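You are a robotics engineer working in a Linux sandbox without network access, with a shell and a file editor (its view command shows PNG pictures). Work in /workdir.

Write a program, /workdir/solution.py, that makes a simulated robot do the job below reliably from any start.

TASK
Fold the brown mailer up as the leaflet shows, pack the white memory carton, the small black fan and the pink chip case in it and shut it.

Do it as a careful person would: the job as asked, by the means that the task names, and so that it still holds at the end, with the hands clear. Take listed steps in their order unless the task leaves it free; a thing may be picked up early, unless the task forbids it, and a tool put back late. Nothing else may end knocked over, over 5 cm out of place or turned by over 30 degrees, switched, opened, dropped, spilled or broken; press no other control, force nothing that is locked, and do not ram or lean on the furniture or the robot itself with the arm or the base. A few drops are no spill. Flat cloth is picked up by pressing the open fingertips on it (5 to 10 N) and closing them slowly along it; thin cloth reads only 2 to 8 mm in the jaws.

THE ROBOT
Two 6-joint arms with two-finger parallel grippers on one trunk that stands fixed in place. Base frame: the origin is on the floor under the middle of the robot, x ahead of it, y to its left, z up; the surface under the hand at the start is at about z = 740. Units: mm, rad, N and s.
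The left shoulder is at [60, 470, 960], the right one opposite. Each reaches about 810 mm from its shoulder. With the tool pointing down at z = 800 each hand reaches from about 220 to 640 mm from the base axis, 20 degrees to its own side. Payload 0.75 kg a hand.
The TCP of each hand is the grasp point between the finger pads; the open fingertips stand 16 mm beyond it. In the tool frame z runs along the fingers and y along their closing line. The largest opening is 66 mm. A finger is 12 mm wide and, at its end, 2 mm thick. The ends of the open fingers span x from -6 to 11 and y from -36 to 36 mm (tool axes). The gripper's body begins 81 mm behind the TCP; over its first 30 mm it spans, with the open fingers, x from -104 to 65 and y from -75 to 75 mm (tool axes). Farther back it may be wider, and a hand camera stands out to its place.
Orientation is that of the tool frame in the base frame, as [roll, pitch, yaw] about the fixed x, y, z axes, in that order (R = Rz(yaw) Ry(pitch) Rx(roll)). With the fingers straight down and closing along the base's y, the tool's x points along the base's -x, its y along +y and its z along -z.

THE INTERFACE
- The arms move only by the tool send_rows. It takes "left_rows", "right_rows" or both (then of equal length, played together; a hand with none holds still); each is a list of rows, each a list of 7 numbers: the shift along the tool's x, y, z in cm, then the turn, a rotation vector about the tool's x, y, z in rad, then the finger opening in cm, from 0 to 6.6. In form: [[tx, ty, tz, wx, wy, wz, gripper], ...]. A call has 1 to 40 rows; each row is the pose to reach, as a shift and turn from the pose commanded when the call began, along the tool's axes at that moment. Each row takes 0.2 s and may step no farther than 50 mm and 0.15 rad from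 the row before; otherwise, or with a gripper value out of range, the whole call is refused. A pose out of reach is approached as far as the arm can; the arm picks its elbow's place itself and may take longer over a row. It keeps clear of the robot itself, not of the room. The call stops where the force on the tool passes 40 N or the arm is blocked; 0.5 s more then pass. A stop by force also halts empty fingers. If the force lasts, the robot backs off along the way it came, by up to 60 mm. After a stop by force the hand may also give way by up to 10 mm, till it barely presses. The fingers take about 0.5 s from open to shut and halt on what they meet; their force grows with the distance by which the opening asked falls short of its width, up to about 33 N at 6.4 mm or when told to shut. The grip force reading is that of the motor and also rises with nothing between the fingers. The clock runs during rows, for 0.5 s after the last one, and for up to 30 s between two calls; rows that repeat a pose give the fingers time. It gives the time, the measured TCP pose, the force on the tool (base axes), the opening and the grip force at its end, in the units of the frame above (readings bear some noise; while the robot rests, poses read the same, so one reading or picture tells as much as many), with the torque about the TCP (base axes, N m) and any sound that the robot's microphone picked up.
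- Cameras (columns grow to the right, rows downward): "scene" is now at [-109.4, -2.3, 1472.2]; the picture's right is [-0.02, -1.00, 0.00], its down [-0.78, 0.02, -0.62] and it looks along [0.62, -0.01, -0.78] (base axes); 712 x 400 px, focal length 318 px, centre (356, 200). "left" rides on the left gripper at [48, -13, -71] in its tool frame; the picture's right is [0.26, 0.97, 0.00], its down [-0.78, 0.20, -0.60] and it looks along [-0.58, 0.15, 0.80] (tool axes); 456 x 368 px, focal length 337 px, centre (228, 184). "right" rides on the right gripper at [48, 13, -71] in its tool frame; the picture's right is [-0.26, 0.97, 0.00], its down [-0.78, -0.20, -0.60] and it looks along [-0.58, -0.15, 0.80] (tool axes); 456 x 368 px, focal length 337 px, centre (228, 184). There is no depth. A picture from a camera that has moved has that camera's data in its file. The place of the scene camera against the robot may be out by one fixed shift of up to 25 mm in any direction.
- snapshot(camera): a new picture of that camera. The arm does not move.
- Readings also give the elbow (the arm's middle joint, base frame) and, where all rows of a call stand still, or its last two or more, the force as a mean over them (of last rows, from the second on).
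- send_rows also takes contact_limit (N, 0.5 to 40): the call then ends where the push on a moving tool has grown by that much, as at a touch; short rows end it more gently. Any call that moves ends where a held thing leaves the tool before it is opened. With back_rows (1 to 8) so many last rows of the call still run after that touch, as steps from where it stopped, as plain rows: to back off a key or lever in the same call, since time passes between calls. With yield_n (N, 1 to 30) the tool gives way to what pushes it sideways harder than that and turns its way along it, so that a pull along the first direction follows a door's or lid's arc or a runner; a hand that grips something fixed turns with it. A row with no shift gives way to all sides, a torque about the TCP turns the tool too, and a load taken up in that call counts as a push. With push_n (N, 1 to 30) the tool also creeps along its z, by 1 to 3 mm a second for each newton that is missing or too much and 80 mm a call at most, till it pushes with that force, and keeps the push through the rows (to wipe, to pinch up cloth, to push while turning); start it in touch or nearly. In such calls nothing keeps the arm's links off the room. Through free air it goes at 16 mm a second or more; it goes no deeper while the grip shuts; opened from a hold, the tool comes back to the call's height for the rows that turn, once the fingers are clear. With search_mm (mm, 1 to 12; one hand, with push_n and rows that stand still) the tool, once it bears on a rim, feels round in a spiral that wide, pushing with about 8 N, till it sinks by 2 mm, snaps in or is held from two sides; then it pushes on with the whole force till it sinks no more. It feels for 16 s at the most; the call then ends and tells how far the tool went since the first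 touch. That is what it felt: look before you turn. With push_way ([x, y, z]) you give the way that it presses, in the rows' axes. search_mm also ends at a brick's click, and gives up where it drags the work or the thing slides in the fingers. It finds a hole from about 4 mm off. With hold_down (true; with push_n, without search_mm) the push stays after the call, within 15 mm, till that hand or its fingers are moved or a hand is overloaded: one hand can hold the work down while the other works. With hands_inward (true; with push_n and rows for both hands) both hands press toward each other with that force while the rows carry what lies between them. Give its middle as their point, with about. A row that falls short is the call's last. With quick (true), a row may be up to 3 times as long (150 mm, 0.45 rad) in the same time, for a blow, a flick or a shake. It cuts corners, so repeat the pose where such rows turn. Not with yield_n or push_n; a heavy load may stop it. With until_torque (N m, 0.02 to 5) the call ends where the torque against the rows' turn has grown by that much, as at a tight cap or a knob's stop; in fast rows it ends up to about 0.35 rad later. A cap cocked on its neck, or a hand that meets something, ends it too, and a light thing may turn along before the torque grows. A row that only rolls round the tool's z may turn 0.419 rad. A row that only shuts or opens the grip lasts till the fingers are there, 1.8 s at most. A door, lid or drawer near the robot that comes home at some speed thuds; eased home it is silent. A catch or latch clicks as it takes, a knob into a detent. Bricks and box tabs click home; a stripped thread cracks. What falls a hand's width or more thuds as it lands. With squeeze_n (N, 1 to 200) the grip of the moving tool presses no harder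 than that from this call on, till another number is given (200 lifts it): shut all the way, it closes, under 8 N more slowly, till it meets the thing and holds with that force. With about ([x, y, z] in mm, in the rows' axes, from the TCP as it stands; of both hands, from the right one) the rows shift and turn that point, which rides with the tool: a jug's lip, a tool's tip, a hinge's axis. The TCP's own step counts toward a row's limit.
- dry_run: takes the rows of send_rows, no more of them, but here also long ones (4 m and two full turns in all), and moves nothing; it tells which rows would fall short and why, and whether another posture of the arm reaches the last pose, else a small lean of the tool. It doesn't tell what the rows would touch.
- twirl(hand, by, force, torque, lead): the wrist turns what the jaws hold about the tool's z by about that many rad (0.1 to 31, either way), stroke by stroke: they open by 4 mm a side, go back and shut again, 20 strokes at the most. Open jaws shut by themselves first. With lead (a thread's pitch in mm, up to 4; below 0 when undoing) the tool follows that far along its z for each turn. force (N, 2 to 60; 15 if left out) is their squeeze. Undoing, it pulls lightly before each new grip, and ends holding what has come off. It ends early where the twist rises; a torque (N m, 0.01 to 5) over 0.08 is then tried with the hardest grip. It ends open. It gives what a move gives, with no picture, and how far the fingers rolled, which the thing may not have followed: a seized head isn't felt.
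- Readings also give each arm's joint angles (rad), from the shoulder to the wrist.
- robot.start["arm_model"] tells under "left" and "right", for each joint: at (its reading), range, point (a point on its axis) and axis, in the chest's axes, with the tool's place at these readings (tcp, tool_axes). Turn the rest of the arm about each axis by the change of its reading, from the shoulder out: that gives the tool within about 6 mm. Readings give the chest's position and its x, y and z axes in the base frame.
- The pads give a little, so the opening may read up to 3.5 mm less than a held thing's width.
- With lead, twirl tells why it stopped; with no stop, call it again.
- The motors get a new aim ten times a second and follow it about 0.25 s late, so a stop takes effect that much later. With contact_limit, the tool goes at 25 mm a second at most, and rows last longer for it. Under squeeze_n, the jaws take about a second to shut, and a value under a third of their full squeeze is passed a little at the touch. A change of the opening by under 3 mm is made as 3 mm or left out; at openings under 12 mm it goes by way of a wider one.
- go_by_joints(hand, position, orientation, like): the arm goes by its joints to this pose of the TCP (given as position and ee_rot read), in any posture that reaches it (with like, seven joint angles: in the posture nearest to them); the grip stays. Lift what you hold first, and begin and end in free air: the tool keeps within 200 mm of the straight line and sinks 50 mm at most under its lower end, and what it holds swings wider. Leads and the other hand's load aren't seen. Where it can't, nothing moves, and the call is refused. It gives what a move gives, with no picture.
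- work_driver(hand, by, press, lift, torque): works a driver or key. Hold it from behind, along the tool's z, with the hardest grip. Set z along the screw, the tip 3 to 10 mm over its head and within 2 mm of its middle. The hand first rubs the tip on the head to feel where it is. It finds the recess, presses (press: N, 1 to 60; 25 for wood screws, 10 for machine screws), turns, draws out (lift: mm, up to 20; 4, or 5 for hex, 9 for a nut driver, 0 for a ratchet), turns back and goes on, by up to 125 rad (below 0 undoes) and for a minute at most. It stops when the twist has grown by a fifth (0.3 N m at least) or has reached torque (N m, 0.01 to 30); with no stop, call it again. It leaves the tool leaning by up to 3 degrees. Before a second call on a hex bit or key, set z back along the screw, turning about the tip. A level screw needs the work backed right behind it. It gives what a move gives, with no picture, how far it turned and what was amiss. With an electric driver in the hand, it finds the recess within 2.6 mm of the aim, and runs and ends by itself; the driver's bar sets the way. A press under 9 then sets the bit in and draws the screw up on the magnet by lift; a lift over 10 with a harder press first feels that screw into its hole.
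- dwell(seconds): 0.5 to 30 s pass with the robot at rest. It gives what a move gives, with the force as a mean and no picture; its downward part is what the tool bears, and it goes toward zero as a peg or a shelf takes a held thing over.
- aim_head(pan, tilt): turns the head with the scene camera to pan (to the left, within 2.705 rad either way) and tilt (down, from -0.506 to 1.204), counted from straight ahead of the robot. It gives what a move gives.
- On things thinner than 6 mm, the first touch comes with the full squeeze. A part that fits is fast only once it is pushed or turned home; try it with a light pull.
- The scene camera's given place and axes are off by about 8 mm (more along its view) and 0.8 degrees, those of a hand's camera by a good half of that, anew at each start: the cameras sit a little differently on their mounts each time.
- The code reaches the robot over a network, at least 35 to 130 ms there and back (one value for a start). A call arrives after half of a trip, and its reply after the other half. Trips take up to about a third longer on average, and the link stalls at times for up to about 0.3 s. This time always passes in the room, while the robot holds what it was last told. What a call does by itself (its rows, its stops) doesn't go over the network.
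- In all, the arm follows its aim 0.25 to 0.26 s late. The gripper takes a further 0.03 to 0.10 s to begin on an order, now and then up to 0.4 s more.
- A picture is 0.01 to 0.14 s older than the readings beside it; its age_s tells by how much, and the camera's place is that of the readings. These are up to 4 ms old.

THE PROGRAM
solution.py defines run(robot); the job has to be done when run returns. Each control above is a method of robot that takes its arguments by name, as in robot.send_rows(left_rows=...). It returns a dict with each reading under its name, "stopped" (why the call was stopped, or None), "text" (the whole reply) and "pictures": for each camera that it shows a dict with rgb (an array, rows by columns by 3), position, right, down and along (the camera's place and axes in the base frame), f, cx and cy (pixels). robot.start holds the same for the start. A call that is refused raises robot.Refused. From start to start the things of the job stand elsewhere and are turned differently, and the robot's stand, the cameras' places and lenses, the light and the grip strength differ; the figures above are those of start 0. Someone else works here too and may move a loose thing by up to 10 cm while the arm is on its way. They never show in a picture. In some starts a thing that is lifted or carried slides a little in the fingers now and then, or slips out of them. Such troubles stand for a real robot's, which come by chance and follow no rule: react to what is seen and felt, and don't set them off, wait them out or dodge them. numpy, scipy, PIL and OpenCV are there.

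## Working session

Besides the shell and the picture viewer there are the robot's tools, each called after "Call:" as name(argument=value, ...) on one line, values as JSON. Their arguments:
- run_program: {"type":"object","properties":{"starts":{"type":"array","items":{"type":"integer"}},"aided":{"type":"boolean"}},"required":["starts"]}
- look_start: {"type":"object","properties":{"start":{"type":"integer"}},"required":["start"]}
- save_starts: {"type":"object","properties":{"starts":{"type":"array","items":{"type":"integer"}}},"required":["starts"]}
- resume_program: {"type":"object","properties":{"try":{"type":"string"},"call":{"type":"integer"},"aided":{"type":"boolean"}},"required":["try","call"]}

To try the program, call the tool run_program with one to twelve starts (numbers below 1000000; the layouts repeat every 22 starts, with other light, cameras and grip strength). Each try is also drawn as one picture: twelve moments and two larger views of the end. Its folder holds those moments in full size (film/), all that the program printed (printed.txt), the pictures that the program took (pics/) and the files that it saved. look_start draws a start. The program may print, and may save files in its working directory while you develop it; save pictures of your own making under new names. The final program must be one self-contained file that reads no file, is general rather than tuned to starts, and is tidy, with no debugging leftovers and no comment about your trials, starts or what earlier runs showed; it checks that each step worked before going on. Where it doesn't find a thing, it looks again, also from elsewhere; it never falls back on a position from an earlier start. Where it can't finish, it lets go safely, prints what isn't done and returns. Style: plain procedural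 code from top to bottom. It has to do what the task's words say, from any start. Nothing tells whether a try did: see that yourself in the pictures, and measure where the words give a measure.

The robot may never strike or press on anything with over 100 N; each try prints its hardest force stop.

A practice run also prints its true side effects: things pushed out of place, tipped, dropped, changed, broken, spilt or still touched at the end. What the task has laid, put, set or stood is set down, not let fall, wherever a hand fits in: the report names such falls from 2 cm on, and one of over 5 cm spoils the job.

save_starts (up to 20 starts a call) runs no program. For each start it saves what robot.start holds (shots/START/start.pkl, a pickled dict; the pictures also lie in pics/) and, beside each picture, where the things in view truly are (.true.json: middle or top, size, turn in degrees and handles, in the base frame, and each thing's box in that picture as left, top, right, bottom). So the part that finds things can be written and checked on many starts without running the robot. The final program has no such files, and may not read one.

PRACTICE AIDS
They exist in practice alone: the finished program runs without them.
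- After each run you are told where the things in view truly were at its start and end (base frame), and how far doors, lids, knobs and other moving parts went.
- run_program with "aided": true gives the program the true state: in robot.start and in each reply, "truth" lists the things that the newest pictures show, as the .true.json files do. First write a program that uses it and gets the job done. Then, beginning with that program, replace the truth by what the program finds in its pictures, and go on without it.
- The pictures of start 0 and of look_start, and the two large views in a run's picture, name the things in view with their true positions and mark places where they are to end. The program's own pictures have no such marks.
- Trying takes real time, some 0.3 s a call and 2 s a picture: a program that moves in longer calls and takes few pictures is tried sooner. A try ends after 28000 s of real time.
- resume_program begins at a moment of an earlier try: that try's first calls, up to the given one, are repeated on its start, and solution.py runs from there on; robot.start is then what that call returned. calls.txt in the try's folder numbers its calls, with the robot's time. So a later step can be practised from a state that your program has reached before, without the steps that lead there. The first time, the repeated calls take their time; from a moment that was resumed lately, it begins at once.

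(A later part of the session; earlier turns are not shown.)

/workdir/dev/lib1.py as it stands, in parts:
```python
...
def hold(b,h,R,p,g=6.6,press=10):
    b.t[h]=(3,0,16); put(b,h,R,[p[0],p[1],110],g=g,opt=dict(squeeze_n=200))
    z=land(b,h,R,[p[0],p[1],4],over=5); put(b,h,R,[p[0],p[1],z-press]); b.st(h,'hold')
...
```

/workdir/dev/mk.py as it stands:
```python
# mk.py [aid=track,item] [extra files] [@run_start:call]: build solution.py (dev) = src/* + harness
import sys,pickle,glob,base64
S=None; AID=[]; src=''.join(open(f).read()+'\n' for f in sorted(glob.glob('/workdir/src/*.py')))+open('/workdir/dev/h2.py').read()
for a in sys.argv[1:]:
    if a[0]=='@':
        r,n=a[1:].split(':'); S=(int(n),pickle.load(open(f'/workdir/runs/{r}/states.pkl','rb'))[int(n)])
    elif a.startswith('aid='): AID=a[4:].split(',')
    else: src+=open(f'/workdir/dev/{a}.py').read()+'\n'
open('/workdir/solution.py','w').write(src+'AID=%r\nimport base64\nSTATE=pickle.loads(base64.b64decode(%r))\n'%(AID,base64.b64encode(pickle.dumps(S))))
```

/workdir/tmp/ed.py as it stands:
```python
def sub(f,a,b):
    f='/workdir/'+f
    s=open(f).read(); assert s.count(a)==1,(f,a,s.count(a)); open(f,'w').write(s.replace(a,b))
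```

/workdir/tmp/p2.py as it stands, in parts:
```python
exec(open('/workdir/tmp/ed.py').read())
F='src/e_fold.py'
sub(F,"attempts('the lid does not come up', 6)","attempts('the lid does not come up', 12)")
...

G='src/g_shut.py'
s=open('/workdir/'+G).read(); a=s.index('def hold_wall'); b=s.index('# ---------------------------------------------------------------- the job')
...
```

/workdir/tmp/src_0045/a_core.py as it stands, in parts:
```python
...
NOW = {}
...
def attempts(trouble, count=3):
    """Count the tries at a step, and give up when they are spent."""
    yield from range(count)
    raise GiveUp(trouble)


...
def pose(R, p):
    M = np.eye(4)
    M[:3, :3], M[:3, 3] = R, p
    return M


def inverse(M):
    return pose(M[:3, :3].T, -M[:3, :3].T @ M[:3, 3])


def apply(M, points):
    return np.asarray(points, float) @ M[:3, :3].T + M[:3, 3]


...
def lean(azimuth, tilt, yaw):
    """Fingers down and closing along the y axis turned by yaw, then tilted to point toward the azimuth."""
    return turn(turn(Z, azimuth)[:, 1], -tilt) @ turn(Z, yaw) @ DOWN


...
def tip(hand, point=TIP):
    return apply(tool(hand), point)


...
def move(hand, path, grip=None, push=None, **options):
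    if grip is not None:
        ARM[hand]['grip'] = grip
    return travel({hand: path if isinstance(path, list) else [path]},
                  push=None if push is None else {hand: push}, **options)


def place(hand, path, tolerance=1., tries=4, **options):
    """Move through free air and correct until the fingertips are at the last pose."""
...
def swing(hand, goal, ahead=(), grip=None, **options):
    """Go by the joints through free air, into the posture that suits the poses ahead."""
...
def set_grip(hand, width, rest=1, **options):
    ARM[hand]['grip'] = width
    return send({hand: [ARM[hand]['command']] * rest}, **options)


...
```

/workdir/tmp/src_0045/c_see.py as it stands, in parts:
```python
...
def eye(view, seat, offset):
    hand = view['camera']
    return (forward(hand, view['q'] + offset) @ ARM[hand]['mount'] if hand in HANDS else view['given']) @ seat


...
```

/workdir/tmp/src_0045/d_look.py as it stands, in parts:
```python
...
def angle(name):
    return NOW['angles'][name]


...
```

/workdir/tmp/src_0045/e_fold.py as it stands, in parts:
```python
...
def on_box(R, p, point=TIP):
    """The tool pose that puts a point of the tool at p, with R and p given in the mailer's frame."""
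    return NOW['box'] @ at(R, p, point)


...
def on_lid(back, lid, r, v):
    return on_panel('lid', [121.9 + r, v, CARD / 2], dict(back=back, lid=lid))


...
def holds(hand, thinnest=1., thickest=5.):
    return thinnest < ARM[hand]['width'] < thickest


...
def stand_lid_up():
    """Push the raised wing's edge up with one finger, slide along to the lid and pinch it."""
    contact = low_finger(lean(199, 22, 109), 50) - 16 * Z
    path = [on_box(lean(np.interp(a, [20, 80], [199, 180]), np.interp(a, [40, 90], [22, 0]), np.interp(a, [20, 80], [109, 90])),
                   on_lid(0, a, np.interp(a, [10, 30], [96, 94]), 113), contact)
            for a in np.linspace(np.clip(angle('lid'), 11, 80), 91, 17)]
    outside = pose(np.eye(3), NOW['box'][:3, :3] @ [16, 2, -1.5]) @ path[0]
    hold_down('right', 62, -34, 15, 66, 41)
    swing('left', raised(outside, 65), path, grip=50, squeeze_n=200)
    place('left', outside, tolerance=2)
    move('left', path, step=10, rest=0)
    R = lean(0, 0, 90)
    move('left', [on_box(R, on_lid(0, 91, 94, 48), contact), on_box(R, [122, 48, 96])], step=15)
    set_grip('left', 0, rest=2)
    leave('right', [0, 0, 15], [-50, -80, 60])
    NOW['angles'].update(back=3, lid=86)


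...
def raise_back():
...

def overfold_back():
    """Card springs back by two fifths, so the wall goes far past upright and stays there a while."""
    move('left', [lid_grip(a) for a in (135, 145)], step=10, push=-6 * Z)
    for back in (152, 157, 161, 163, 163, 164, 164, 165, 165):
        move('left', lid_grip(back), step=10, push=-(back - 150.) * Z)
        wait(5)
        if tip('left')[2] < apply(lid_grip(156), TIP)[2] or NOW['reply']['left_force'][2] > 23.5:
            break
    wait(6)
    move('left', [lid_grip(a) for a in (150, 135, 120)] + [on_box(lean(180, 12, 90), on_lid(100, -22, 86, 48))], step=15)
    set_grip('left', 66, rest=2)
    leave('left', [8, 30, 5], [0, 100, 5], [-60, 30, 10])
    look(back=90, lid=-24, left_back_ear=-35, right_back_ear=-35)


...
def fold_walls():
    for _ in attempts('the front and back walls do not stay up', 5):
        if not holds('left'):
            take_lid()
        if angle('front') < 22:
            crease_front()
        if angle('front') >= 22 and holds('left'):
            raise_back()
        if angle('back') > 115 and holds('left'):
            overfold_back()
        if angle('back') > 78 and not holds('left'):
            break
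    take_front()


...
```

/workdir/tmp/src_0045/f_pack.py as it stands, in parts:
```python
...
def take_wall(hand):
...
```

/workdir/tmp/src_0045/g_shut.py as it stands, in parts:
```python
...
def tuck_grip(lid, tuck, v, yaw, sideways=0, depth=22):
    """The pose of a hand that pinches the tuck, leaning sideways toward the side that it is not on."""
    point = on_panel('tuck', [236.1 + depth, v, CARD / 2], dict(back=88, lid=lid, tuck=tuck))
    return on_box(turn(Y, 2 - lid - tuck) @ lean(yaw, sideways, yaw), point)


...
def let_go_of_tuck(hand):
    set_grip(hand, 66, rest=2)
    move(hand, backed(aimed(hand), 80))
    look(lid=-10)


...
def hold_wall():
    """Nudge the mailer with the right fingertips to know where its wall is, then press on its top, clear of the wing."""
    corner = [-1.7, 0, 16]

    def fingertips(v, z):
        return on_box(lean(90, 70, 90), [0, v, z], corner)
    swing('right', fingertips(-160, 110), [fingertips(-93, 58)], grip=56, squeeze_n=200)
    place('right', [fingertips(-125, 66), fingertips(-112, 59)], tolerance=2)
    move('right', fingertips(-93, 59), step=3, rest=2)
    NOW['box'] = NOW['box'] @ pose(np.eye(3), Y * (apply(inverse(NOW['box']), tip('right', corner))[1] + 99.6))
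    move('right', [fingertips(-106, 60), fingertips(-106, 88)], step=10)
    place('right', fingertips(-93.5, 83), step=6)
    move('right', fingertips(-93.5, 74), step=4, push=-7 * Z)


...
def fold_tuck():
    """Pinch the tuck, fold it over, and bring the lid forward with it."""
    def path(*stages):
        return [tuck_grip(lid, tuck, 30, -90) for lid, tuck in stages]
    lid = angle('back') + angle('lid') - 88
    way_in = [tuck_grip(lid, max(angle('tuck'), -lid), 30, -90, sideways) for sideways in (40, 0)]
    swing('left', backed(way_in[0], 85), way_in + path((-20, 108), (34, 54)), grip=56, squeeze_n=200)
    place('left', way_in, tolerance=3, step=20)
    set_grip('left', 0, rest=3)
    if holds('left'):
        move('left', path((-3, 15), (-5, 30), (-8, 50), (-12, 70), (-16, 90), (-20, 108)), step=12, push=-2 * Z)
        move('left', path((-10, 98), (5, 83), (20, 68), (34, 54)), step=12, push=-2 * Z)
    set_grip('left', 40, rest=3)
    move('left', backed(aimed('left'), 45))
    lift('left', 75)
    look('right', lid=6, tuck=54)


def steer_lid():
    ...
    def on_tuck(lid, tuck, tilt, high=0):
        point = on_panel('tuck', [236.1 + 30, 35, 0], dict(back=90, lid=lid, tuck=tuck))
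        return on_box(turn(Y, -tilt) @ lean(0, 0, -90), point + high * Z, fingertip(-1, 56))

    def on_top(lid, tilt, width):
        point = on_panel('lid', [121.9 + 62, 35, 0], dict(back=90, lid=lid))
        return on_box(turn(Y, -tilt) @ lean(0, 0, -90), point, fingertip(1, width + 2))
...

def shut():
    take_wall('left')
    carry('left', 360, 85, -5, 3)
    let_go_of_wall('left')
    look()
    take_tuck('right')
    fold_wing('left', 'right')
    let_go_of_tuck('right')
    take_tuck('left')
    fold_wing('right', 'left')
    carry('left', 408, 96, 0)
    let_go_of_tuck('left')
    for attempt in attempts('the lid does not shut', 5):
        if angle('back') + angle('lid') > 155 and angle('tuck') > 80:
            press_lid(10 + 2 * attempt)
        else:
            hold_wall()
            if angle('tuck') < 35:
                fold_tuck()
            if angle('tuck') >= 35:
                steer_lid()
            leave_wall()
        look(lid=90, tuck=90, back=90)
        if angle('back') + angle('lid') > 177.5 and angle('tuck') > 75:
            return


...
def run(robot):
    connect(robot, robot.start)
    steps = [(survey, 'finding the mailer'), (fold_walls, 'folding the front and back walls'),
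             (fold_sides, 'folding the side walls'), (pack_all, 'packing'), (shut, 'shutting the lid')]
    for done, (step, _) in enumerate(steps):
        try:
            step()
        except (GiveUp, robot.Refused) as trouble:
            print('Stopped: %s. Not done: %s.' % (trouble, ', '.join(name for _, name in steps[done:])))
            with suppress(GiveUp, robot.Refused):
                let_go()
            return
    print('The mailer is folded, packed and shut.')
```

```bash
cd /workdir && cat > tmp/p1.py <<'EOF'
exec(open('/workdir/tmp/ed.py').read())
sub('src/g_shut.py','''    swing('right', fingertips(-160, 110), [fingertips(-93, 58)], grip=56, squeeze_n=200)
    place('right', [fingertips(-125, 66), fingertips(-112, 59)], tolerance=2)
    move('right', fingertips(-93, 59), step=3, rest=2)
    NOW['box'] = NOW['box'] @ pose(np.eye(3), Y * (apply(inverse(NOW['box']), tip('right', corner))[1] + 99.6))
    move('right', [fingertips(-106, 60), fingertips(-106, 88)], step=10)
    place('right', fingertips(-93.5, 83), step=6)
    move('right', fingertips(-93.5, 74), step=4, push=-7 * Z)
''','''
    def felt():
        return apply(inverse(NOW['box']), tip('right', corner))
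    swing('right', fingertips(-160, 110), [fingertips(-93, 58)], grip=56, squeeze_n=200)
    for attempt in attempts('the fingertips do not stay on the wall', 4):
        place('right', [fingertips(-125, 66), fingertips(-112, 59)], tolerance=2)
        move('right', fingertips(-93, 59), step=3, rest=2)
        NOW['box'] = NOW['box'] @ pose(np.eye(3), Y * (felt()[1] + 99.6))
        move('right', [fingertips(-106, 60), fingertips(-106, 88)], step=10)
        place('right', fingertips(-92 + attempt, 83), step=6)
        move('right', fingertips(-92 + attempt, 74), step=4, push=NOW['box'][:3, :3] @ [0, 2, -7], rest=3)
        if felt()[2] > 67:
            return
''')
sub('src/g_shut.py','''        move('left', path((-3, 15), (-5, 30), (-8, 50), (-12, 70), (-16, 90), (-20, 108)), step=12, push=-2 * Z)
''','''        move('left', path(*np.linspace(np.maximum((lid, tuck), (-3, 15)), (-20, 108), 6)), step=12, push=-2 * Z)
''')
sub('src/g_shut.py','''    way_in = [tuck_grip(lid, max(angle('tuck'), -lid), 30, -90, sideways) for sideways in (40, 0)]
''','''    tuck = max(angle('tuck'), -lid)
    way_in = [tuck_grip(lid, tuck, 30, -90, sideways) for sideways in (40, 0)]
''')
sub('src/g_shut.py','''def shut():
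    take_wall('left')''','''def fold_wings():
    take_wall('left')''')
sub('src/g_shut.py','''    let_go_of_tuck('left')
    for attempt in attempts('the lid does not shut', 5):''','''    let_go_of_tuck('left')


def shut():
    for attempt in attempts('the lid does not shut', 5):''')
sub('src/g_shut.py','''            if angle('tuck') < 35:
                fold_tuck()''','''            if angle('tuck') < 35 or angle('back') + angle('lid') > 115:
                fold_tuck()''')
sub('src/g_shut.py','''(pack_all, 'packing'), (shut, 'shutting the lid')]''','''(pack_all, 'packing'), (fold_wings, 'folding the wings'),
             (shut, 'shutting the lid')]''')
sub('src/e_fold.py','''    move('left', [on_box(R, on_lid(0, 91, 94, 48), contact), on_box(R, [122, 48, 96])], step=15)
''','''    place('left', [on_box(R, on_lid(0, 91, 94, 48), contact), on_box(R, [122, 48, 90])], tolerance=9, tries=1, step=15)
''')
sub('src/e_fold.py','''def overfold_back():''','''def pinch_lid_lower():
    """A lid that levers the fingers apart needs a longer hold."""
    set_grip('left', 16, rest=2)
    place('left', on_box(lean(180, 90 - angle('back') - angle('lid'), 90), on_lid(angle('back'), angle('lid'), 80, 48)),
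          tolerance=4, tries=1, step=8)
    set_grip('left', 0, rest=2)


def overfold_back():''')
sub('src/e_fold.py','''        if angle('front') >= 22 and holds('left'):
            raise_back()
''','''        if angle('front') >= 22 and holds('left'):
            raise_back()
            if angle('back') <= 115:
                pinch_lid_lower()
''')
EOF
python3 tmp/p1.py && cat > dev/r_shut.py <<'EOF'
def resume():
    shut()
EOF
python3 dev/mk.py r_shut @079_start41:440 && cat dev/fakeall.sh && bash dev/fakeall.sh 2>&1 | tail -25
```

```text
cd /workdir; (python3 dev/fake.py $* 0 1 2 3 4 5 6 7 8 9 > tmp/f1.txt & python3 dev/fake.py $* 10 11 12 13 14 15 16 17 18 19 > tmp/f2.txt; wait); grep -hv '^  ' tmp/f1.txt tmp/f2.txt | sed "s/'//g;s/(396,160,-15),//;s/(368,160,-8),//;s/(415,140,-23),//;s/(402,130,-22),//;s/(355,92,0),//;s/(365,105,-5),//;s/(360,80,44),//;s/,(360,85,-5)//;s/,(408,100,0)//;s/(285,140,-3),//"; grep -h '^  ' tmp/f1.txt tmp/f2.txt | tr -d "(,'" | awk '{j=4; while(j<NF && $j !~ /^-?[0-9q]/) j++; k=$1; for(i=2;i<j;i++) k=k" "$i; n[k]++; if(n[k]<8) v[k]=v[k]" "$j} END{for(k in n) print k,n[k]":",v[k]}' | sort | cut -c1-170
crease_front<fold_walls<do_job right plate 2:  7 7
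crease_front<fold_walls<do_job right table 2:  29 29
drag<drag<take_front left wrist 20:  0.01 0.01 0.01 0.01 0.01 0.01 0.01
drag<drag<take_lid right table 2:  28 19
drag<drag<take_lid right wrist 4:  0.11 0.08 0.08 0.15
fold_back_ear<fold_ears<fold_sides left table 20:  29 29 29 29 29 29 29
fold_back_ear<fold_ears<fold_sides right table 20:  23 27 27 27 27 27 27
fold_back_ear<fold_ears<fold_sides right wrist 20:  0.01 0.02 0.02 0.02 0.02 0.02 0.02
fold_front_ear<fold_ears<fold_sides right plate 2:  14 13
pack<pack_all<do_job right plate 1:  12
pick<pack<pack_all right plate 1:  9
press<hold_down<crack_lid right table 20:  19 22 22 22 22 22 22
press<hold_down<crack_lid right wrist 1:  0.07
press<hold_down<crease_front right plate 1:  14
press<hold_down<crease_front right table 2:  19 19
press<hold_down<drag left wrist 20:  0.03 0.01 0.01 0.01 0.01 0.01 0.01
press<hold_down<drag right table 2:  28 19
press<hold_down<raise_back right table 2:  19 19
press<hold_down<stand_lid_up right table 20:  25 25 25 25 25 25 25
press<hold_down<stand_lid_up right wrist 14:  0.17 0.17 0.17 0.17 0.17 0.17 0.17
raise_back<raise_back<fold_walls right wrist 2:  0.17 0.17
set_grip<set_grip<pick right plate 1:  9
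stand_lid_up<take_lid<fold_walls right wrist 20:  0.17 0.09 0.09 0.09 0.09 0.09 0.09
take_front<fold_walls<do_job left jump 20:  0.48 0.48 0.48 0.48 0.48 0.48 0.48
take_front<fold_walls<do_job left plate 2:  13 14
```

```bash
cd /workdir && python3 - <<'EOF'
exec(open('/workdir/tmp/ed.py').read())
sub('src/e_fold.py',"            if angle('back') <= 115:\n","            if angle('back') <= 115 and holds('left', 1, 14):\n")
EOF
python3 dev/mk.py r_shut @079_start41:440
```

```text
(no output)
```

Call:
resume_program(try="079_start41", call=440, aided=true)

```text
start 41: the program ran to its end; ended at 1398 s after 159 calls; force stops 0; side effects: none; picture: runs/080_start41/film.png
truly, at the start (base frame, mm): brown mailer middle [248.0, 62.0, 741.0], turned -102.0 degrees; white memory carton middle [438.0, -331.0, 756.0], turned -119.0 degrees; brown mailer inside top [251.0, 61.0, 743.0], turned -102.0 degrees; small black fan middle [364.0, -290.0, 756.0], turned -115.0 degrees; pink chip case middle [510.0, -371.0, 756.0], turned -124.0 degrees; order board middle [438.0, -331.0, 744.0], turned -119.0 degrees; brown mailer back wall middle [336.0, 43.0, 741.0], turned to -0.0 degrees (shut 90.0, open 0.0); brown mailer right back ear middle [310.0, -75.0, 741.0], turned to 0.0 degrees (shut 90.0, open 0.0); slotted guard middle [528.0, -700.0, 835.0], turned -90.0 degrees; brown mailer right outer wall middle [221.0, -66.0, 741.0], turned to -0.0 degrees (shut 90.0, open 0.0); brown mailer right wall top middle [214.0, -100.0, 741.0], turned to 0.0 degrees (shut 90.0, open 0.0); regulator board middle [528.0, -700.0, 819.0], turned -90.0 degrees; brown mailer lid middle [423.0, 25.0, 741.0], turned to -0.0 degrees (shut 90.0, open 0.0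); brown mailer right lid wing middle [401.0, -83.0, 741.0], turned to 0.0 degrees (shut 90.0, open 0.0); brown mailer right inner wall middle [207.0, -133.0, 741.0], turned to 0.0 degrees (shut 90.0, open 0.0); brown mailer left back ear middle [360.0, 162.0, 741.0], turned to 0.0 degrees (shut 90.0, open 0.0)
truly, at the end (base frame, mm): brown mailer middle [498.0, 150.0, 741.0], turned -118.0 degrees; white memory carton middle [470.0, 99.0, 751.0], turned 158.0 degrees; brown mailer inside top [502.0, 149.0, 743.0], turned -118.0 degrees; small black fan middle [518.0, 205.0, 751.0], turned 58.0 degrees; pink chip case middle [492.0, 147.0, 751.0], turned 153.0 degrees; brown mailer right lid wing middle [456.0, 75.0, 825.0], turned to 91.7 degrees (shut 90.0, open 0.0); brown mailer tuck flap middle [449.0, 177.0, 876.0], turned to 48.5 degrees (shut 90.0, open 0.0); brown mailer right wall top middle [453.0, 66.0, 805.0], turned to 82.2 degrees (shut 90.0, open 0.0); brown mailer left lid wing middle [538.0, 227.0, 825.0], turned to 91.4 degrees (shut 90.0, open 0.0); brown mailer left wall top middle [543.0, 234.0, 805.0], turned to 81.6 degrees (shut 90.0, open 0.0); brown mailer right outer wall middle [452.0, 64.0, 773.0], turned to 89.6 degrees (shut 90.0, open 0.0); brown mailer right inner wall middle [455.0, 70.0, 774.0], turned to 97.1 degrees (shut 90.0, open 0.0); brown mailer left outer wall middle [545.0, 237.0, 773.0], turned to 89.6 degrees (shut 90.0, open 0.0); brown mailer lid middle [511.0, 143.0, 842.0], turned to 47.8 degrees (shut 90.0, open 0.0); brown mailer left inner wall middle [541.0, 231.0, 775.0], turned to 97.7 degrees (shut 90.0, open 0.0); brown mailer front wall middle [447.0, 178.0, 773.0], turned to 90.6 degrees (shut 90.0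, open 0.0)
truly, parts that move: brown mailer back wall turns from 90 (shut) to 0 (open) degrees: -0 at the start, -0 to 162.9 on the way, 90.9 at the end; brown mailer right back ear turns from 90 (shut) to 0 (open) degrees: 0 at the start, -78.8 to 155.8 on the way, 90 at the end; brown mailer right outer wall turns from 90 (shut) to 0 (open) degrees: -0 at the start, -1.7 to 90.5 on the way, 89.6 at the end; brown mailer right wall top turns from 90 (shut) to 0 (open) degrees: 0 at the start, -0.1 to 98.7 on the way, 82.2 at the end; brown mailer lid turns from 90 (shut) to 0 (open) degrees: -0 at the start, -59.5 to 91 on the way, 47.8 at the end; brown mailer right lid wing turns from 90 (shut) to 0 (open) degrees: 0 at the start, -13.8 to 154.9 on the way, 91.7 at the end; brown mailer right inner wall turns from 90 (shut) to 0 (open) degrees: 0 at the start, 0 to 111.1 on the way, 97.1 at the end; brown mailer left back ear turns from 90 (shut) to 0 (open) degrees: 0 at the start, -78.8 to 161.5 on the way, 89.5 at the end
GIVEUP the lid does not shut
```

```bash
cd /workdir && W=140 ./o 080_start41 440 510
```

```text
442 hold_wall:11e1.3 r 0,-112,55 g55.9/0 F-6,-6,5 Rw=92 Lw=93 Rt=81 Lt=81 tk=42 Ro=90 Lo=90 Li=98 Rb=90 Lb=90 lid=46 bw=91 fw=90 box-1,2,0,t
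443 hold_wall:12 r 1,-95,55 g55.9/0 F-7,-7,4  box-1,8,0,t0
444 hold_wall:14 r 1,-107,84 g55.9/0 F7,5,-7  
445 hold_wall:15e0.8 r 1,-93,78 g55.9/0 F-5,-5,4  
446 hold_wall:16 r 0,-92,73 g55.9/0 F-5,-6,13  
448 fold_tuck:7 l -102,84,141 g55.9/0 F3,-4,4  
449 fold_tuck:8e1.6 l -37,30,147 g55.9/0 F-1,5,4  
450 fold_tuck:9 l -37,30,146 g1.9/33 F-0,5,3 tk=53 lid=42 box-5,4,2,t0
451 fold_tuck:11 l 83,32,172 g1.9/33 F-5,4,5 tk=105 lid=-17 bw=88 box-4,4,1,t0
452 fold_tuck:12 l -20,30,161 g1.9/33 F3,-1,4 tk=53 lid=32 bw=90 box-4,4,1,t0
453 fold_tuck:13 l -21,31,160 g40.0/0 F2,0,2 lid=22 box-4,4,1,t0
454 fold_tuck:14 l -66,29,165 g39.7/0 F2,-6,-7 lid=13 box-4,4,1,t0
455 fold_tuck:15 l -67,29,241 g39.7/0 F1,0,-6  box-4,4,1,t0
458 LOOK 1 fold_tuck:16 t1065 (440,109,-1) was box-4,4,1,t0 lid=13 tk=51 | err box-2,3,0,t0  True 2s
459 steer_lid:12 l 33,35,237 g53.7/0 F-10,8,-4 Ri=98 box-2,3,0,t0
460 steer_lid:13e0.3 l 34,35,199 g53.7/0 F-11,8,-3  box-2,3,0,t0
461 steer_lid:14 l -22,35,84 g54.3/2 F5,-6,0 tk=90 lid=72 box8,5,-4,t0
462 steer_lid:16 l -27,34,83 g54.0/1 F-8,7,2 tk=79 box8,5,-4,t0
463 steer_lid:17 l -31,35,89 g65.9/0 F-6,5,2 tk=56 lid=68 box8,5,-4,t0
464 steer_lid:18 l -36,36,67 g65.6/0 F-2,3,13 tk=44 lid=87 box8,5,-4,t0
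465 steer_lid:19 l -38,35,134 g65.9/0 F1,-1,-6 lid=48 box8,5,-4,t0
466 leave_wall:1 r -0,-201,135 g55.9/0 F8,3,-5  box8,5,-4,t0
471 LOOK 2 shut:11 t1093 (449,111,-5) was box8,5,-4,t0 lid=47 tk=43 bw=91 | err box-1,3,0,t0  True 3s
472 hold_wall:9 r 1,-161,107 g55.9/0 F2,2,3  box-1,3,0,t0
473 hold_wall:11e1.4 r 0,-113,55 g55.9/0 F-4,-5,4  box-1,3,0,t0
474 hold_wall:12 r 1,-94,55 g55.9/0 F-7,-7,4 lid=46 box-2,8,0,t0
475 hold_wall:14 r 0,-108,84 g55.9/0 F7,8,-6  box-2,1,0,t0
479 hold_wall:15e0.7 r -0,-93,79 g55.9/0 F5,5,-3  box-2,1,0,t0
480 hold_wall:16 r -1,-94,71 g55.6/0 F-8,-9,13  box-2,1,0,t0
481 fold_tuck:7 l -110,83,141 g55.9/0 F4,-2,5  box-1,2,0,t0
482 fold_tuck:8e1.4 l -45,29,142 g55.9/0 F-2,4,4  box-1,2,0,t0
483 fold_tuck:9 l -45,30,142 g1.9/33 F-2,5,6  box-1,2,0,t0
484 fold_tuck:11 l 82,29,173 g1.9/33 F-6,5,5 tk=106 lid=-18 bw=88 box-1,2,0,t0
485 fold_tuck:12 l -22,30,162 g1.9/33 F1,-1,5 tk=54 lid=33 box-1,2,0,t0
486 fold_tuck:13 l -22,31,161 g40.0/0 F1,-1,3 lid=23 box-1,2,0,t0
487 fold_tuck:14 l -65,30,166 g39.7/0 F3,-6,-6 lid=12 bw=90 box-1,2,0,t0
488 fold_tuck:15 l -66,28,240 g39.7/0 F-1,1,-6  box-1,2,0,t0
489 park:3 l -76,229,227 g65.9/0 F2,-1,-5 lid=10 box-1,3,0,t0
491 LOOK 3 fold_tuck:16 t1142 (450,118,-5) was box-1,3,0,t0 lid=9 tk=53 | err box-2,4,0,t0  True 2s
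492 steer_lid:12 l 42,35,239 g53.7/0 F-11,8,-4  box-2,4,0,t0
493 steer_lid:13e1.3 l 44,35,202 g53.7/0 F-14,7,-4  box-2,4,0,t0
494 steer_lid:14 l -21,35,85 g54.3/1 F5,-5,-1 tk=93 lid=69 box7,5,-4,t0
495 steer_lid:16 l -25,36,84 g54.3/2 F-9,6,3 tk=84 box7,5,-4,t0
496 steer_lid:17 l -31,35,90 g65.9/0 F-7,5,2 tk=59 box7,5,-4,t0
497 steer_lid:18 l -36,37,68 g65.9/0 F1,1,13 tk=49 lid=86 box7,5,-4,t0
498 steer_lid:19 l -37,35,133 g65.9/0 F-0,0,-5 lid=48 box7,5,-4,t0
499 leave_wall:1 r -3,-200,136 g55.9/0 F6,5,-6  box7,5,-4,t0
504 LOOK 4 shut:11 t1170 (459,120,-10) was box7,5,-4,t0 lid=44 tk=49 bw=92 | err box-2,3,1,t0  True 3s
505 hold_wall:9 r 3,-162,105 g55.9/0 F2,1,3  box-2,3,1,t0
506 hold_wall:11e1.6 r -0,-113,56 g55.9/0 F-4,-8,4  box-2,3,1,t0
507 hold_wall:12 r 1,-94,55 g55.9/0 F-4,-8,5  box-2,9,0,t0
508 hold_wall:14 r 2,-107,84 g55.9/0 F5,7,-7  box-2,1,0,t0
509 hold_wall:15e0.2 r -0,-94,79 g55.9/0 F-5,-8,3  box-2,1,0,t0
510 hold_wall:16 r -0,-91,73 g55.9/0 F-4,-6,12  box-2,1,0,t0
```

```bash
cd /workdir && for s in 23 28 29 31 35 38 39 40 34 36 41; do echo "== $s"; grep -E "LOOK.*fold_tuck|steer_lid:1[346]" runs/079_start$s/out.txt | head -4 | cut -c1-130; done; echo; grep -E "LOOK.*fold_tuck|steer_lid:1[346]|hold_wall:16" runs/080_start41/out.txt | cut -c1-130
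```

```text
== 23
470 LOOK 36 fold_tuck:15 t1012 (406,100,0) was  lid=7 tk=52 | err   True 4s
472 steer_lid:13e0.9 l 49,34,205 g54.0/0 F-10,9,-3  
473 steer_lid:14 l -23,34,84 g54.4/2 F1,-5,-1 lid=72 tk=104 box2,2,-1,t0
474 steer_lid:16 l -24,35,83 g54.0/0 F-6,5,2 tk=101 box3,2,-2,t0
== 28
449 LOOK 36 fold_tuck:15 t1010 (405,100,1) was  lid=6 tk=52 | err   True 3s
452 steer_lid:13e0.8 l 49,36,204 g53.9/0 F-9,9,-3  
453 steer_lid:14 l -24,33,83 g54.2/2 F2,-7,-0 lid=71 tk=104 
454 steer_lid:16 l -25,34,83 g53.9/0 F-5,7,1 tk=101 
== 29
411 LOOK 33 fold_tuck:15 t939 (398,95,-0) was  lid=7 tk=54 | err  fw-5 True 4s
413 steer_lid:13e1.1 l 49,35,203 g53.8/0 F-11,9,-4  
414 steer_lid:14 l -23,34,86 g54.3/2 F3,-7,-1 lid=68 tk=108 
415 steer_lid:16 l -26,34,83 g53.9/0 F-5,8,3 tk=102 
== 31
423 LOOK 33 fold_tuck:15 t914 (401,115,0) was box2,2,0,t0 lid=5 tk=52 | err box0,2,1,t0 Rw-6 True 3s
425 steer_lid:13e1.3 l 49,36,204 g53.8/0 F-10,7,-4  box0,2,1,t0
426 steer_lid:14 l -22,33,85 g54.5/2 F1,-5,1 lid=70 tk=109 box1,2,0,t0
427 steer_lid:16 l -26,34,84 g54.0/0 F-6,6,2 tk=102 box1,2,0,t0
== 35
437 LOOK 34 fold_tuck:15 t929 (405,94,1) was box-2,1,0,t0 lid=7 tk=52 | err   True 2s
439 steer_lid:13e1.1 l 47,36,204 g53.8/0 F-11,8,-3  
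440 steer_lid:14 l -23,34,86 g54.3/2 F2,-5,-1 lid=69 tk=109 
441 steer_lid:16 l -27,34,84 g53.8/0 F-8,7,1 tk=102 
== 38
455 LOOK 35 fold_tuck:15 t1027 (402,96,1) was box-3,1,-1,t0 lid=7 tk=52 | err box-3,2,-1,t0  True 2s
457 steer_lid:13e1.5 l 47,35,204 g54.0/0 F-10,9,-4  box-3,2,-1,t0
458 steer_lid:14 l -24,33,86 g54.3/2 F3,-6,0 lid=68 tk=110 box-2,3,-1,t0
459 steer_lid:16 l -28,34,83 g54.0/1 F-6,6,1 tk=102 box-2,3,-1,t0
== 39
442 LOOK 34 fold_tuck:15 t966 (406,96,0) was box-2,0,-1,t0 lid=6 tk=52 | err box-2,1,-1,t0  True 3s
445 steer_lid:13e0.6 l 48,35,205 g54.0/0 F-11,9,-2  box-2,1,-1,t0
446 steer_lid:14 l -21,33,85 g54.0/1 F5,-6,-1 lid=69 tk=102 box4,2,-4,t0
447 steer_lid:16 l -23,33,85 g54.0/1 F-4,6,3  box4,2,-4,t0
== 40
443 LOOK 35 fold_tuck:15 t979 (397,100,0) was  lid=7 tk=51 | err   True 3s
445 steer_lid:13e1.4 l 47,36,204 g53.8/0 F-12,9,-3  
446 steer_lid:14 l -24,33,85 g54.3/1 F2,-7,-0 lid=70 tk=102 
447 steer_lid:16 l -26,36,83 g53.8/0 F-6,7,2  
== 34
433 LOOK 34 fold_tuck:15 t998 (409,105,1) was box11,9,0,t0 lid=7 tk=50 | err box-1,2,0,t0  True 2s
435 steer_lid:13e0.9 l 47,36,204 g53.8/0 F-10,8,-3  box-1,2,0,t0
436 steer_lid:14 l -19,34,86 g53.8/0 F6,-7,-2 lid=73 tk=68 box20,-1,-4,t0
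437 steer_lid:16 l -25,35,83 g54.2/1 F-6,5,1 tk=61 box21,-1,-4,t0
== 36
453 LOOK 34 fold_tuck:15 t972 (398,99,0) was box128,7,3,t90 lid=-10 tk=-0 | err box128,7,3,t90 lid-12 False 3s
456 LOOK 35 fold_tuck:15 t976 (398,99,0) was box128,7,3,t90 lid=-10 tk=-0 | err box128,7,3,t90 lid-12 False 3s
459 LOOK 36 fold_tuck:15 t981 (398,99,0) was box128,7,3,t90 fw=90 bw=91 lid=-10 tk=-0 Lf=90 Lb=90 Lw=91 Lo=90 Lt=82 Li=98 Rf=90 Rb
== 41
427 LOOK 34 fold_tuck:15 t992 (425,103,2) was box14,5,1,t0 lid=6 tk=49 | err box-2,3,0,t0  True 2s
429 steer_lid:13e1.7 l 50,36,207 g53.7/0 F-11,9,-4  box-2,3,0,t0
430 steer_lid:14 l -20,34,84 g54.0/0 F4,-7,-1 lid=74 tk=65 box19,-1,-5,t0
431 steer_lid:16 l -25,34,84 g54.0/0 F-7,8,3 tk=60 box20,-1,-5,t0

446 hold_wall:16 r 0,-92,73 g55.9/0 F-5,-6,13  
458 LOOK 1 fold_tuck:16 t1065 (440,109,-1) was box-4,4,1,t0 lid=13 tk=51 | err box-2,3,0,t0  True 2s
460 steer_lid:13e0.3 l 34,35,199 g53.7/0 F-11,8,-3  box-2,3,0,t0
461 steer_lid:14 l -22,35,84 g54.3/2 F5,-6,0 tk=90 lid=72 box8,5,-4,t0
462 steer_lid:16 l -27,34,83 g54.0/1 F-8,7,2 tk=79 box8,5,-4,t0
480 hold_wall:16 r -1,-94,71 g55.6/0 F-8,-9,13  box-2,1,0,t0
491 LOOK 3 fold_tuck:16 t1142 (450,118,-5) was box-1,3,0,t0 lid=9 tk=53 | err box-2,4,0,t0  True 2s
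493 steer_lid:13e1.3 l 44,35,202 g53.7/0 F-14,7,-4  box-2,4,0,t0
494 steer_lid:14 l -21,35,85 g54.3/1 F5,-5,-1 tk=93 lid=69 box7,5,-4,t0
495 steer_lid:16 l -25,36,84 g54.3/2 F-9,6,3 tk=84 box7,5,-4,t0
510 hold_wall:16 r -0,-91,73 g55.9/0 F-4,-6,12  box-2,1,0,t0
521 LOOK 5 fold_tuck:16 t1215 (461,126,-10) was  lid=12 tk=52 | err box-2,3,0,t0  True 2s
523 steer_lid:13e1.6 l 36,36,200 g53.7/0 F-14,7,-4  box-2,4,0,t0
524 steer_lid:14 l -21,35,86 g54.5/2 F5,-3,0 tk=94 lid=68 box7,5,-4,t0
525 steer_lid:16 l -25,35,84 g54.5/3 F-9,5,3 tk=86 box7,5,-4,t0
541 hold_wall:16 r -0,-92,73 g55.9/0 F-3,-6,13  box-2,2,0,t0
552 LOOK 7 fold_tuck:16 t1289 (474,134,-15) was box-1,2,0,t0 lid=12 tk=52 | err box-3,3,0,t0  True 3s
554 steer_lid:13e1.5 l 35,36,201 g53.7/0 F-16,6,-3  box-3,3,0,t0
555 steer_lid:14 l -20,37,85 g54.3/1 F6,-2,-1 tk=89 lid=72 box8,6,-6,t0
556 steer_lid:16 l -26,34,84 g54.0/0 F-10,4,2 tk=77 box8,6,-6,t0
574 hold_wall:16 r 1,-94,71 g55.9/0 F-3,-10,12  box-2,2,0,t0
585 LOOK 9 fold_tuck:16 t1367 (489,144,-22) was box-2,4,0,t0 lid=12 tk=52 | err box-3,3,0,t0  True 3s
588 steer_lid:13e1.1 l 34,36,199 g54.0/0 F-17,5,-4  box-3,3,0,t0
589 steer_lid:14 l -21,37,83 g54.0/1 F9,-1,-1 tk=86 lid=73 box8,6,-6,t0
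590 steer_lid:16 l -26,35,83 g54.0/0 F-11,2,2 tk=75 box8,6,-6,t0
```

View /workdir/runs/080_start41/film.png

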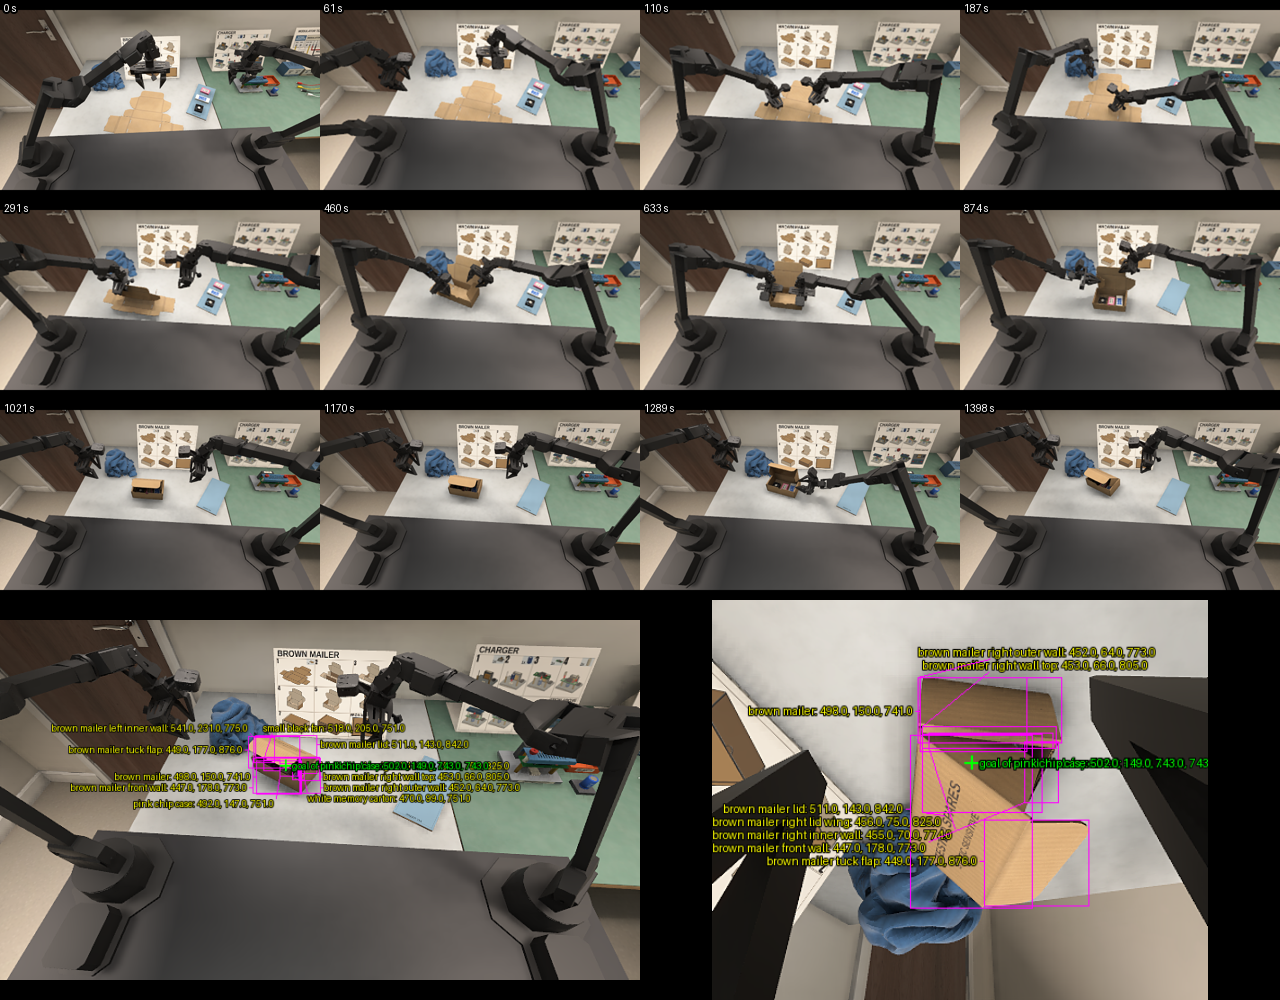

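```bash
cd /workdir && python3 - <<'EOF'
exec(open('/workdir/tmp/ed.py').read())
sub('src/g_shut.py',"[236.1 + 30, 35, 0]","[236.1 + 30, -15, 0]")
sub('src/g_shut.py',"[121.9 + 62, 35, 0]","[121.9 + 62, -15, 0]")
sub('src/g_shut.py',"[0, 2, -7]","[0, 2, -10]")
EOF
bash dev/fakeall.sh 2>&1 | grep -E "steer|shut|tuck|wall<"; python3 dev/mk.py r_shut @079_start41:440
```

```text
GIVEUP a place is out of reach of the right hand [shut, hold_wall, swing]
GIVEUP a place is out of reach of the right hand [shut, hold_wall, swing]
GIVEUP a place is out of reach of the right hand [shut, hold_wall, swing]
GIVEUP a place is out of reach of the right hand [shut, hold_wall, swing]
GIVEUP a place is out of reach of the right hand [shut, hold_wall, swing]
GIVEUP a place is out of reach of the right hand [shut, hold_wall, swing]
GIVEUP a place is out of reach of the right hand [shut, hold_wall, swing]
GIVEUP a place is out of reach of the right hand [shut, hold_wall, swing]
GIVEUP a place is out of reach of the right hand [shut, hold_wall, swing]
GIVEUP a place is out of reach of the right hand [shut, hold_wall, swing]
GIVEUP a place is out of reach of the right hand [shut, hold_wall, swing]
GIVEUP a place is out of reach of the right hand [shut, hold_wall, swing]
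GIVEUP a place is out of reach of the right hand [shut, hold_wall, swing]
GIVEUP a place is out of reach of the right hand [shut, hold_wall, swing]
GIVEUP a place is out of reach of the right hand [shut, hold_wall, swing]
GIVEUP a place is out of reach of the right hand [shut, hold_wall, swing]
GIVEUP a place is out of reach of the right hand [shut, hold_wall, swing]
GIVEUP a place is out of reach of the right hand [shut, hold_wall, swing]
GIVEUP a place is out of reach of the right hand [shut, hold_wall, swing]
GIVEUP a place is out of reach of the right hand [shut, hold_wall, swing]
```

Call:
resume_program(try="079_start41", call=440, aided=true)

```text
start 41: the program ran to its end; ended at 1110 s after 41 calls; force stops 0; side effects: none; picture: runs/081_start41/film.png
truly, at the start (base frame, mm): brown mailer middle [248.0, 62.0, 741.0], turned -102.0 degrees; white memory carton middle [438.0, -331.0, 756.0], turned -119.0 degrees; brown mailer inside top [251.0, 61.0, 743.0], turned -102.0 degrees; small black fan middle [364.0, -290.0, 756.0], turned -115.0 degrees; pink chip case middle [510.0, -371.0, 756.0], turned -124.0 degrees; order board middle [438.0, -331.0, 744.0], turned -119.0 degrees; brown mailer back wall middle [336.0, 43.0, 741.0], turned to -0.0 degrees (shut 90.0, open 0.0); brown mailer right back ear middle [310.0, -75.0, 741.0], turned to 0.0 degrees (shut 90.0, open 0.0); slotted guard middle [528.0, -700.0, 835.0], turned -90.0 degrees; brown mailer right outer wall middle [221.0, -66.0, 741.0], turned to -0.0 degrees (shut 90.0, open 0.0); brown mailer right wall top middle [214.0, -100.0, 741.0], turned to 0.0 degrees (shut 90.0, open 0.0); regulator board middle [528.0, -700.0, 819.0], turned -90.0 degrees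; brown mailer lid middle [423.0, 25.0, 741.0], turned to -0.0 degrees (shut 90.0, open 0.0); brown mailer right lid wing middle [401.0, -83.0, 741.0], turned to 0.0 degrees (shut 90.0, open 0.0); brown mailer right inner wall middle [207.0, -133.0, 741.0], turned to 0.0 degrees (shut 90.0, open 0.0); brown mailer left back ear middle [360.0, 162.0, 741.0], turned to 0.0 degrees (shut 90.0, open 0.0)
truly, at the end (base frame, mm): brown mailer left wall top middle [440.0, 216.0, 805.0], turned to 81.2 degrees (shut 90.0, open 0.0); brown mailer right wall top middle [438.0, 26.0, 805.0], turned to 81.2 degrees (shut 90.0, open 0.0); brown mailer left outer wall middle [440.0, 220.0, 773.0], turned to 89.6 degrees (shut 90.0, open 0.0); brown mailer left lid wing middle [441.0, 207.0, 779.0], turned to 92.6 degrees (shut 90.0, open 0.0); brown mailer left inner wall middle [439.0, 213.0, 775.0], turned to 98.1 degrees (shut 90.0, open 0.0); brown mailer right outer wall middle [438.0, 23.0, 773.0], turned to 89.6 degrees (shut 90.0, open 0.0); brown mailer right lid wing middle [439.0, 35.0, 779.0], turned to 92.0 degrees (shut 90.0, open 0.0); brown mailer right inner wall middle [438.0, 30.0, 775.0], turned to 98.1 degrees (shut 90.0, open 0.0); brown mailer lid middle [440.0, 121.0, 802.0], turned to 91.4 degrees (shut 90.0, open 0.0); brown mailer front wall middle [380.0, 122.0, 773.0], turned to 89.8 degrees (shut 90.0, open 0.0); brown mailer tuck flap middle [383.0, 122.0, 772.0], turned to 88.1 degrees (shut 90.0, open 0.0); order board middle [438.0, -331.0, 744.0], turned -119.0 degrees; brown mailer back wall middle [497.0, 121.0, 773.0], turned to 90.6 degrees (shut 90.0, open 0.0); blue t-shirt middle [652.0, 358.0, 784.0], its own corners (two of the hem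, then the upper outer ends) [[558.0, 350.0, 743.0], [662.0, 376.0, 742.0], [571.0, 233.0, 752.0], [584.0, 417.0, 741.0]], the middle of its top edge [761.0, 326.0, 744.0], 12% lying open; mailer leaflet middle [765.0, 4.0, 873.0], turned -89.0 degrees
truly, parts that move: brown mailer back wall turns from 90 (shut) to 0 (open) degrees: -0 at the start, -0 to 91.1 on the way, 90.6 at the end; brown mailer right back ear turns from 90 (shut) to 0 (open) degrees: 0 at the start, 0 to 0 on the way, 0 at the end; brown mailer right outer wall turns from 90 (shut) to 0 (open) degrees: -0 at the start, -0 to 90.4 on the way, 89.6 at the end; brown mailer right wall top turns from 90 (shut) to 0 (open) degrees: 0 at the start, 0 to 81.2 on the way, 81.2 at the end; brown mailer lid turns from 90 (shut) to 0 (open) degrees: -0 at the start, -18.5 to 91.5 on the way, 91.4 at the end; brown mailer right lid wing turns from 90 (shut) to 0 (open) degrees: 0 at the start, 0 to 92.1 on the way, 92 at the end; brown mailer right inner wall turns from 90 (shut) to 0 (open) degrees: 0 at the start, 0 to 98.5 on the way, 98.1 at the end; brown mailer left back ear turns from 90 (shut) to 0 (open) degrees: 0 at the start, 0 to 0 on the way, 0 at the end
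```

```bash
cd /workdir && W=140 ./o 081_start41 440 510
```

```text
442 hold_wall:11e1.3 r 0,-112,55 g55.9/0 F-6,-6,5 Rw=92 Lw=93 Rt=81 Lt=81 tk=42 Ro=90 Lo=90 Ri=98 Li=98 lid=46 fw=90 bw=91 box-1,2,0,t0
443 hold_wall:12 r 1,-95,55 g55.9/0 F-7,-7,4  box-1,8,0,t0
444 hold_wall:14 r 1,-107,84 g55.9/0 F7,5,-7  
449 hold_wall:15e1.4 r 1,-95,79 g55.9/0 F-7,-6,4  
450 hold_wall:16 r -3,-98,52 g55.9/0 F-0,-1,3  box-1,6,1,t0
451 hold_wall:11e0.6 r 0,-114,54 g55.9/0 F-7,-6,4  box-1,6,1,t0
452 hold_wall:12 r 1,-96,55 g55.9/0 F-7,-6,5  box-1,7,1,t0
453 hold_wall:14 r 2,-109,83 g55.9/0 F7,7,-7  
455 hold_wall:15e1.0 r 0,-93,79 g55.9/0 F-6,-5,4  
456 hold_wall:16 r 0,-92,73 g55.9/0 F-3,-5,15  
458 fold_tuck:7 l -103,84,140 g55.9/0 F3,-3,4  
459 fold_tuck:8e1.8 l -37,30,147 g55.9/0 F-2,5,5  
460 fold_tuck:9 l -37,30,146 g1.9/33 F-1,5,4 tk=53 lid=42 box-3,3,2,t0
461 fold_tuck:11 l 84,32,172 g1.9/33 F-6,8,6 tk=106 lid=-18 bw=88 box-3,3,2,t0
462 fold_tuck:12 l -21,31,161 g1.9/32 F1,-1,4 tk=53 lid=32 bw=90 box-3,3,2,t0
463 fold_tuck:13 l -22,31,160 g40.0/0 F1,-1,4 lid=22 box-3,3,2,t0
464 fold_tuck:14 l -66,30,165 g39.7/0 F3,-4,-7 lid=12 box-3,3,2,t0
465 fold_tuck:15 l -66,29,240 g39.7/0 F-1,-1,-7  box-3,3,2,t0
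468 LOOK 1 fold_tuck:16 t1080 (441,114,-0) was box-3,3,2,t0 lid=11 tk=52 | err box-2,3,0,t0  True 3s
469 steer_lid:12 l 37,-16,238 g53.7/0 F-6,6,-1  box-2,3,0,t0
470 steer_lid:13e1.5 l 39,-15,201 g53.7/0 F-12,11,-4  box-2,3,0,t0
471 steer_lid:14 l -24,-17,83 g54.5/2 F3,-8,-0 tk=106 lid=74 box-1,3,0,t0
472 steer_lid:16 l -27,-17,83 g54.0/1 F-9,8,2 tk=100 box-1,3,0,t0
473 steer_lid:17 l -32,-15,88 g65.9/0 F-8,7,0  box-1,3,0,t0
474 steer_lid:18 l -38,-15,63 g65.9/0 F1,0,7 tk=88 lid=92 box-1,3,0,t0
475 steer_lid:19 l -38,-17,133 g65.9/0 F0,1,-4  box-1,3,0,t0
476 leave_wall:1 r -1,-198,134 g55.9/0 F8,6,-6  box-1,3,0,t0
481 LOOK 2 shut:11 t1110 (441,115,-1) was box-1,3,0,t0 lid=92 tk=90 bw=90 | err box-1,3,1,t0  True 4s
481 END t 1109.9 Rw=92 Lw=93 Rt=81 Lt=81 tk=88 Ro=90 Lo=90 Ri=98 Li=98 lid=91 fw=90 bw=91
```

```bash
cd /workdir && python3 - <<'EOF'
exec(open('/workdir/tmp/ed.py').read())
sub('src/g_shut.py',"place('right', fingertips(-92 + attempt, 83), step=6)","place('right', fingertips(attempt - 91.5, 83), step=6)")
sub('src/g_shut.py',"move('right', fingertips(-92 + attempt, 74),","move('right', fingertips(attempt - 91.5, 74),")
EOF
grep -n "shut" dev/fake.py dev/full.py 2>/dev/null | head; sed -i 's/shut()/fold_wings(); shut()/' dev/fake.py; bash dev/fakeall.sh 2>&1 | grep -E "GIVEUP|steer|shut|tuck|wall<"
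```

```text
dev/fake.py:56:def do_job(): survey(); fold_walls(); fold_sides(); pack_all(); shut()
hold_wall<shut<do_job right table 20:  24 24 24 24 24 24 24
```

```bash
cd /workdir && python3 dev/mk.py && cp -r src tmp/src_0155
```

```text
(no output)
```

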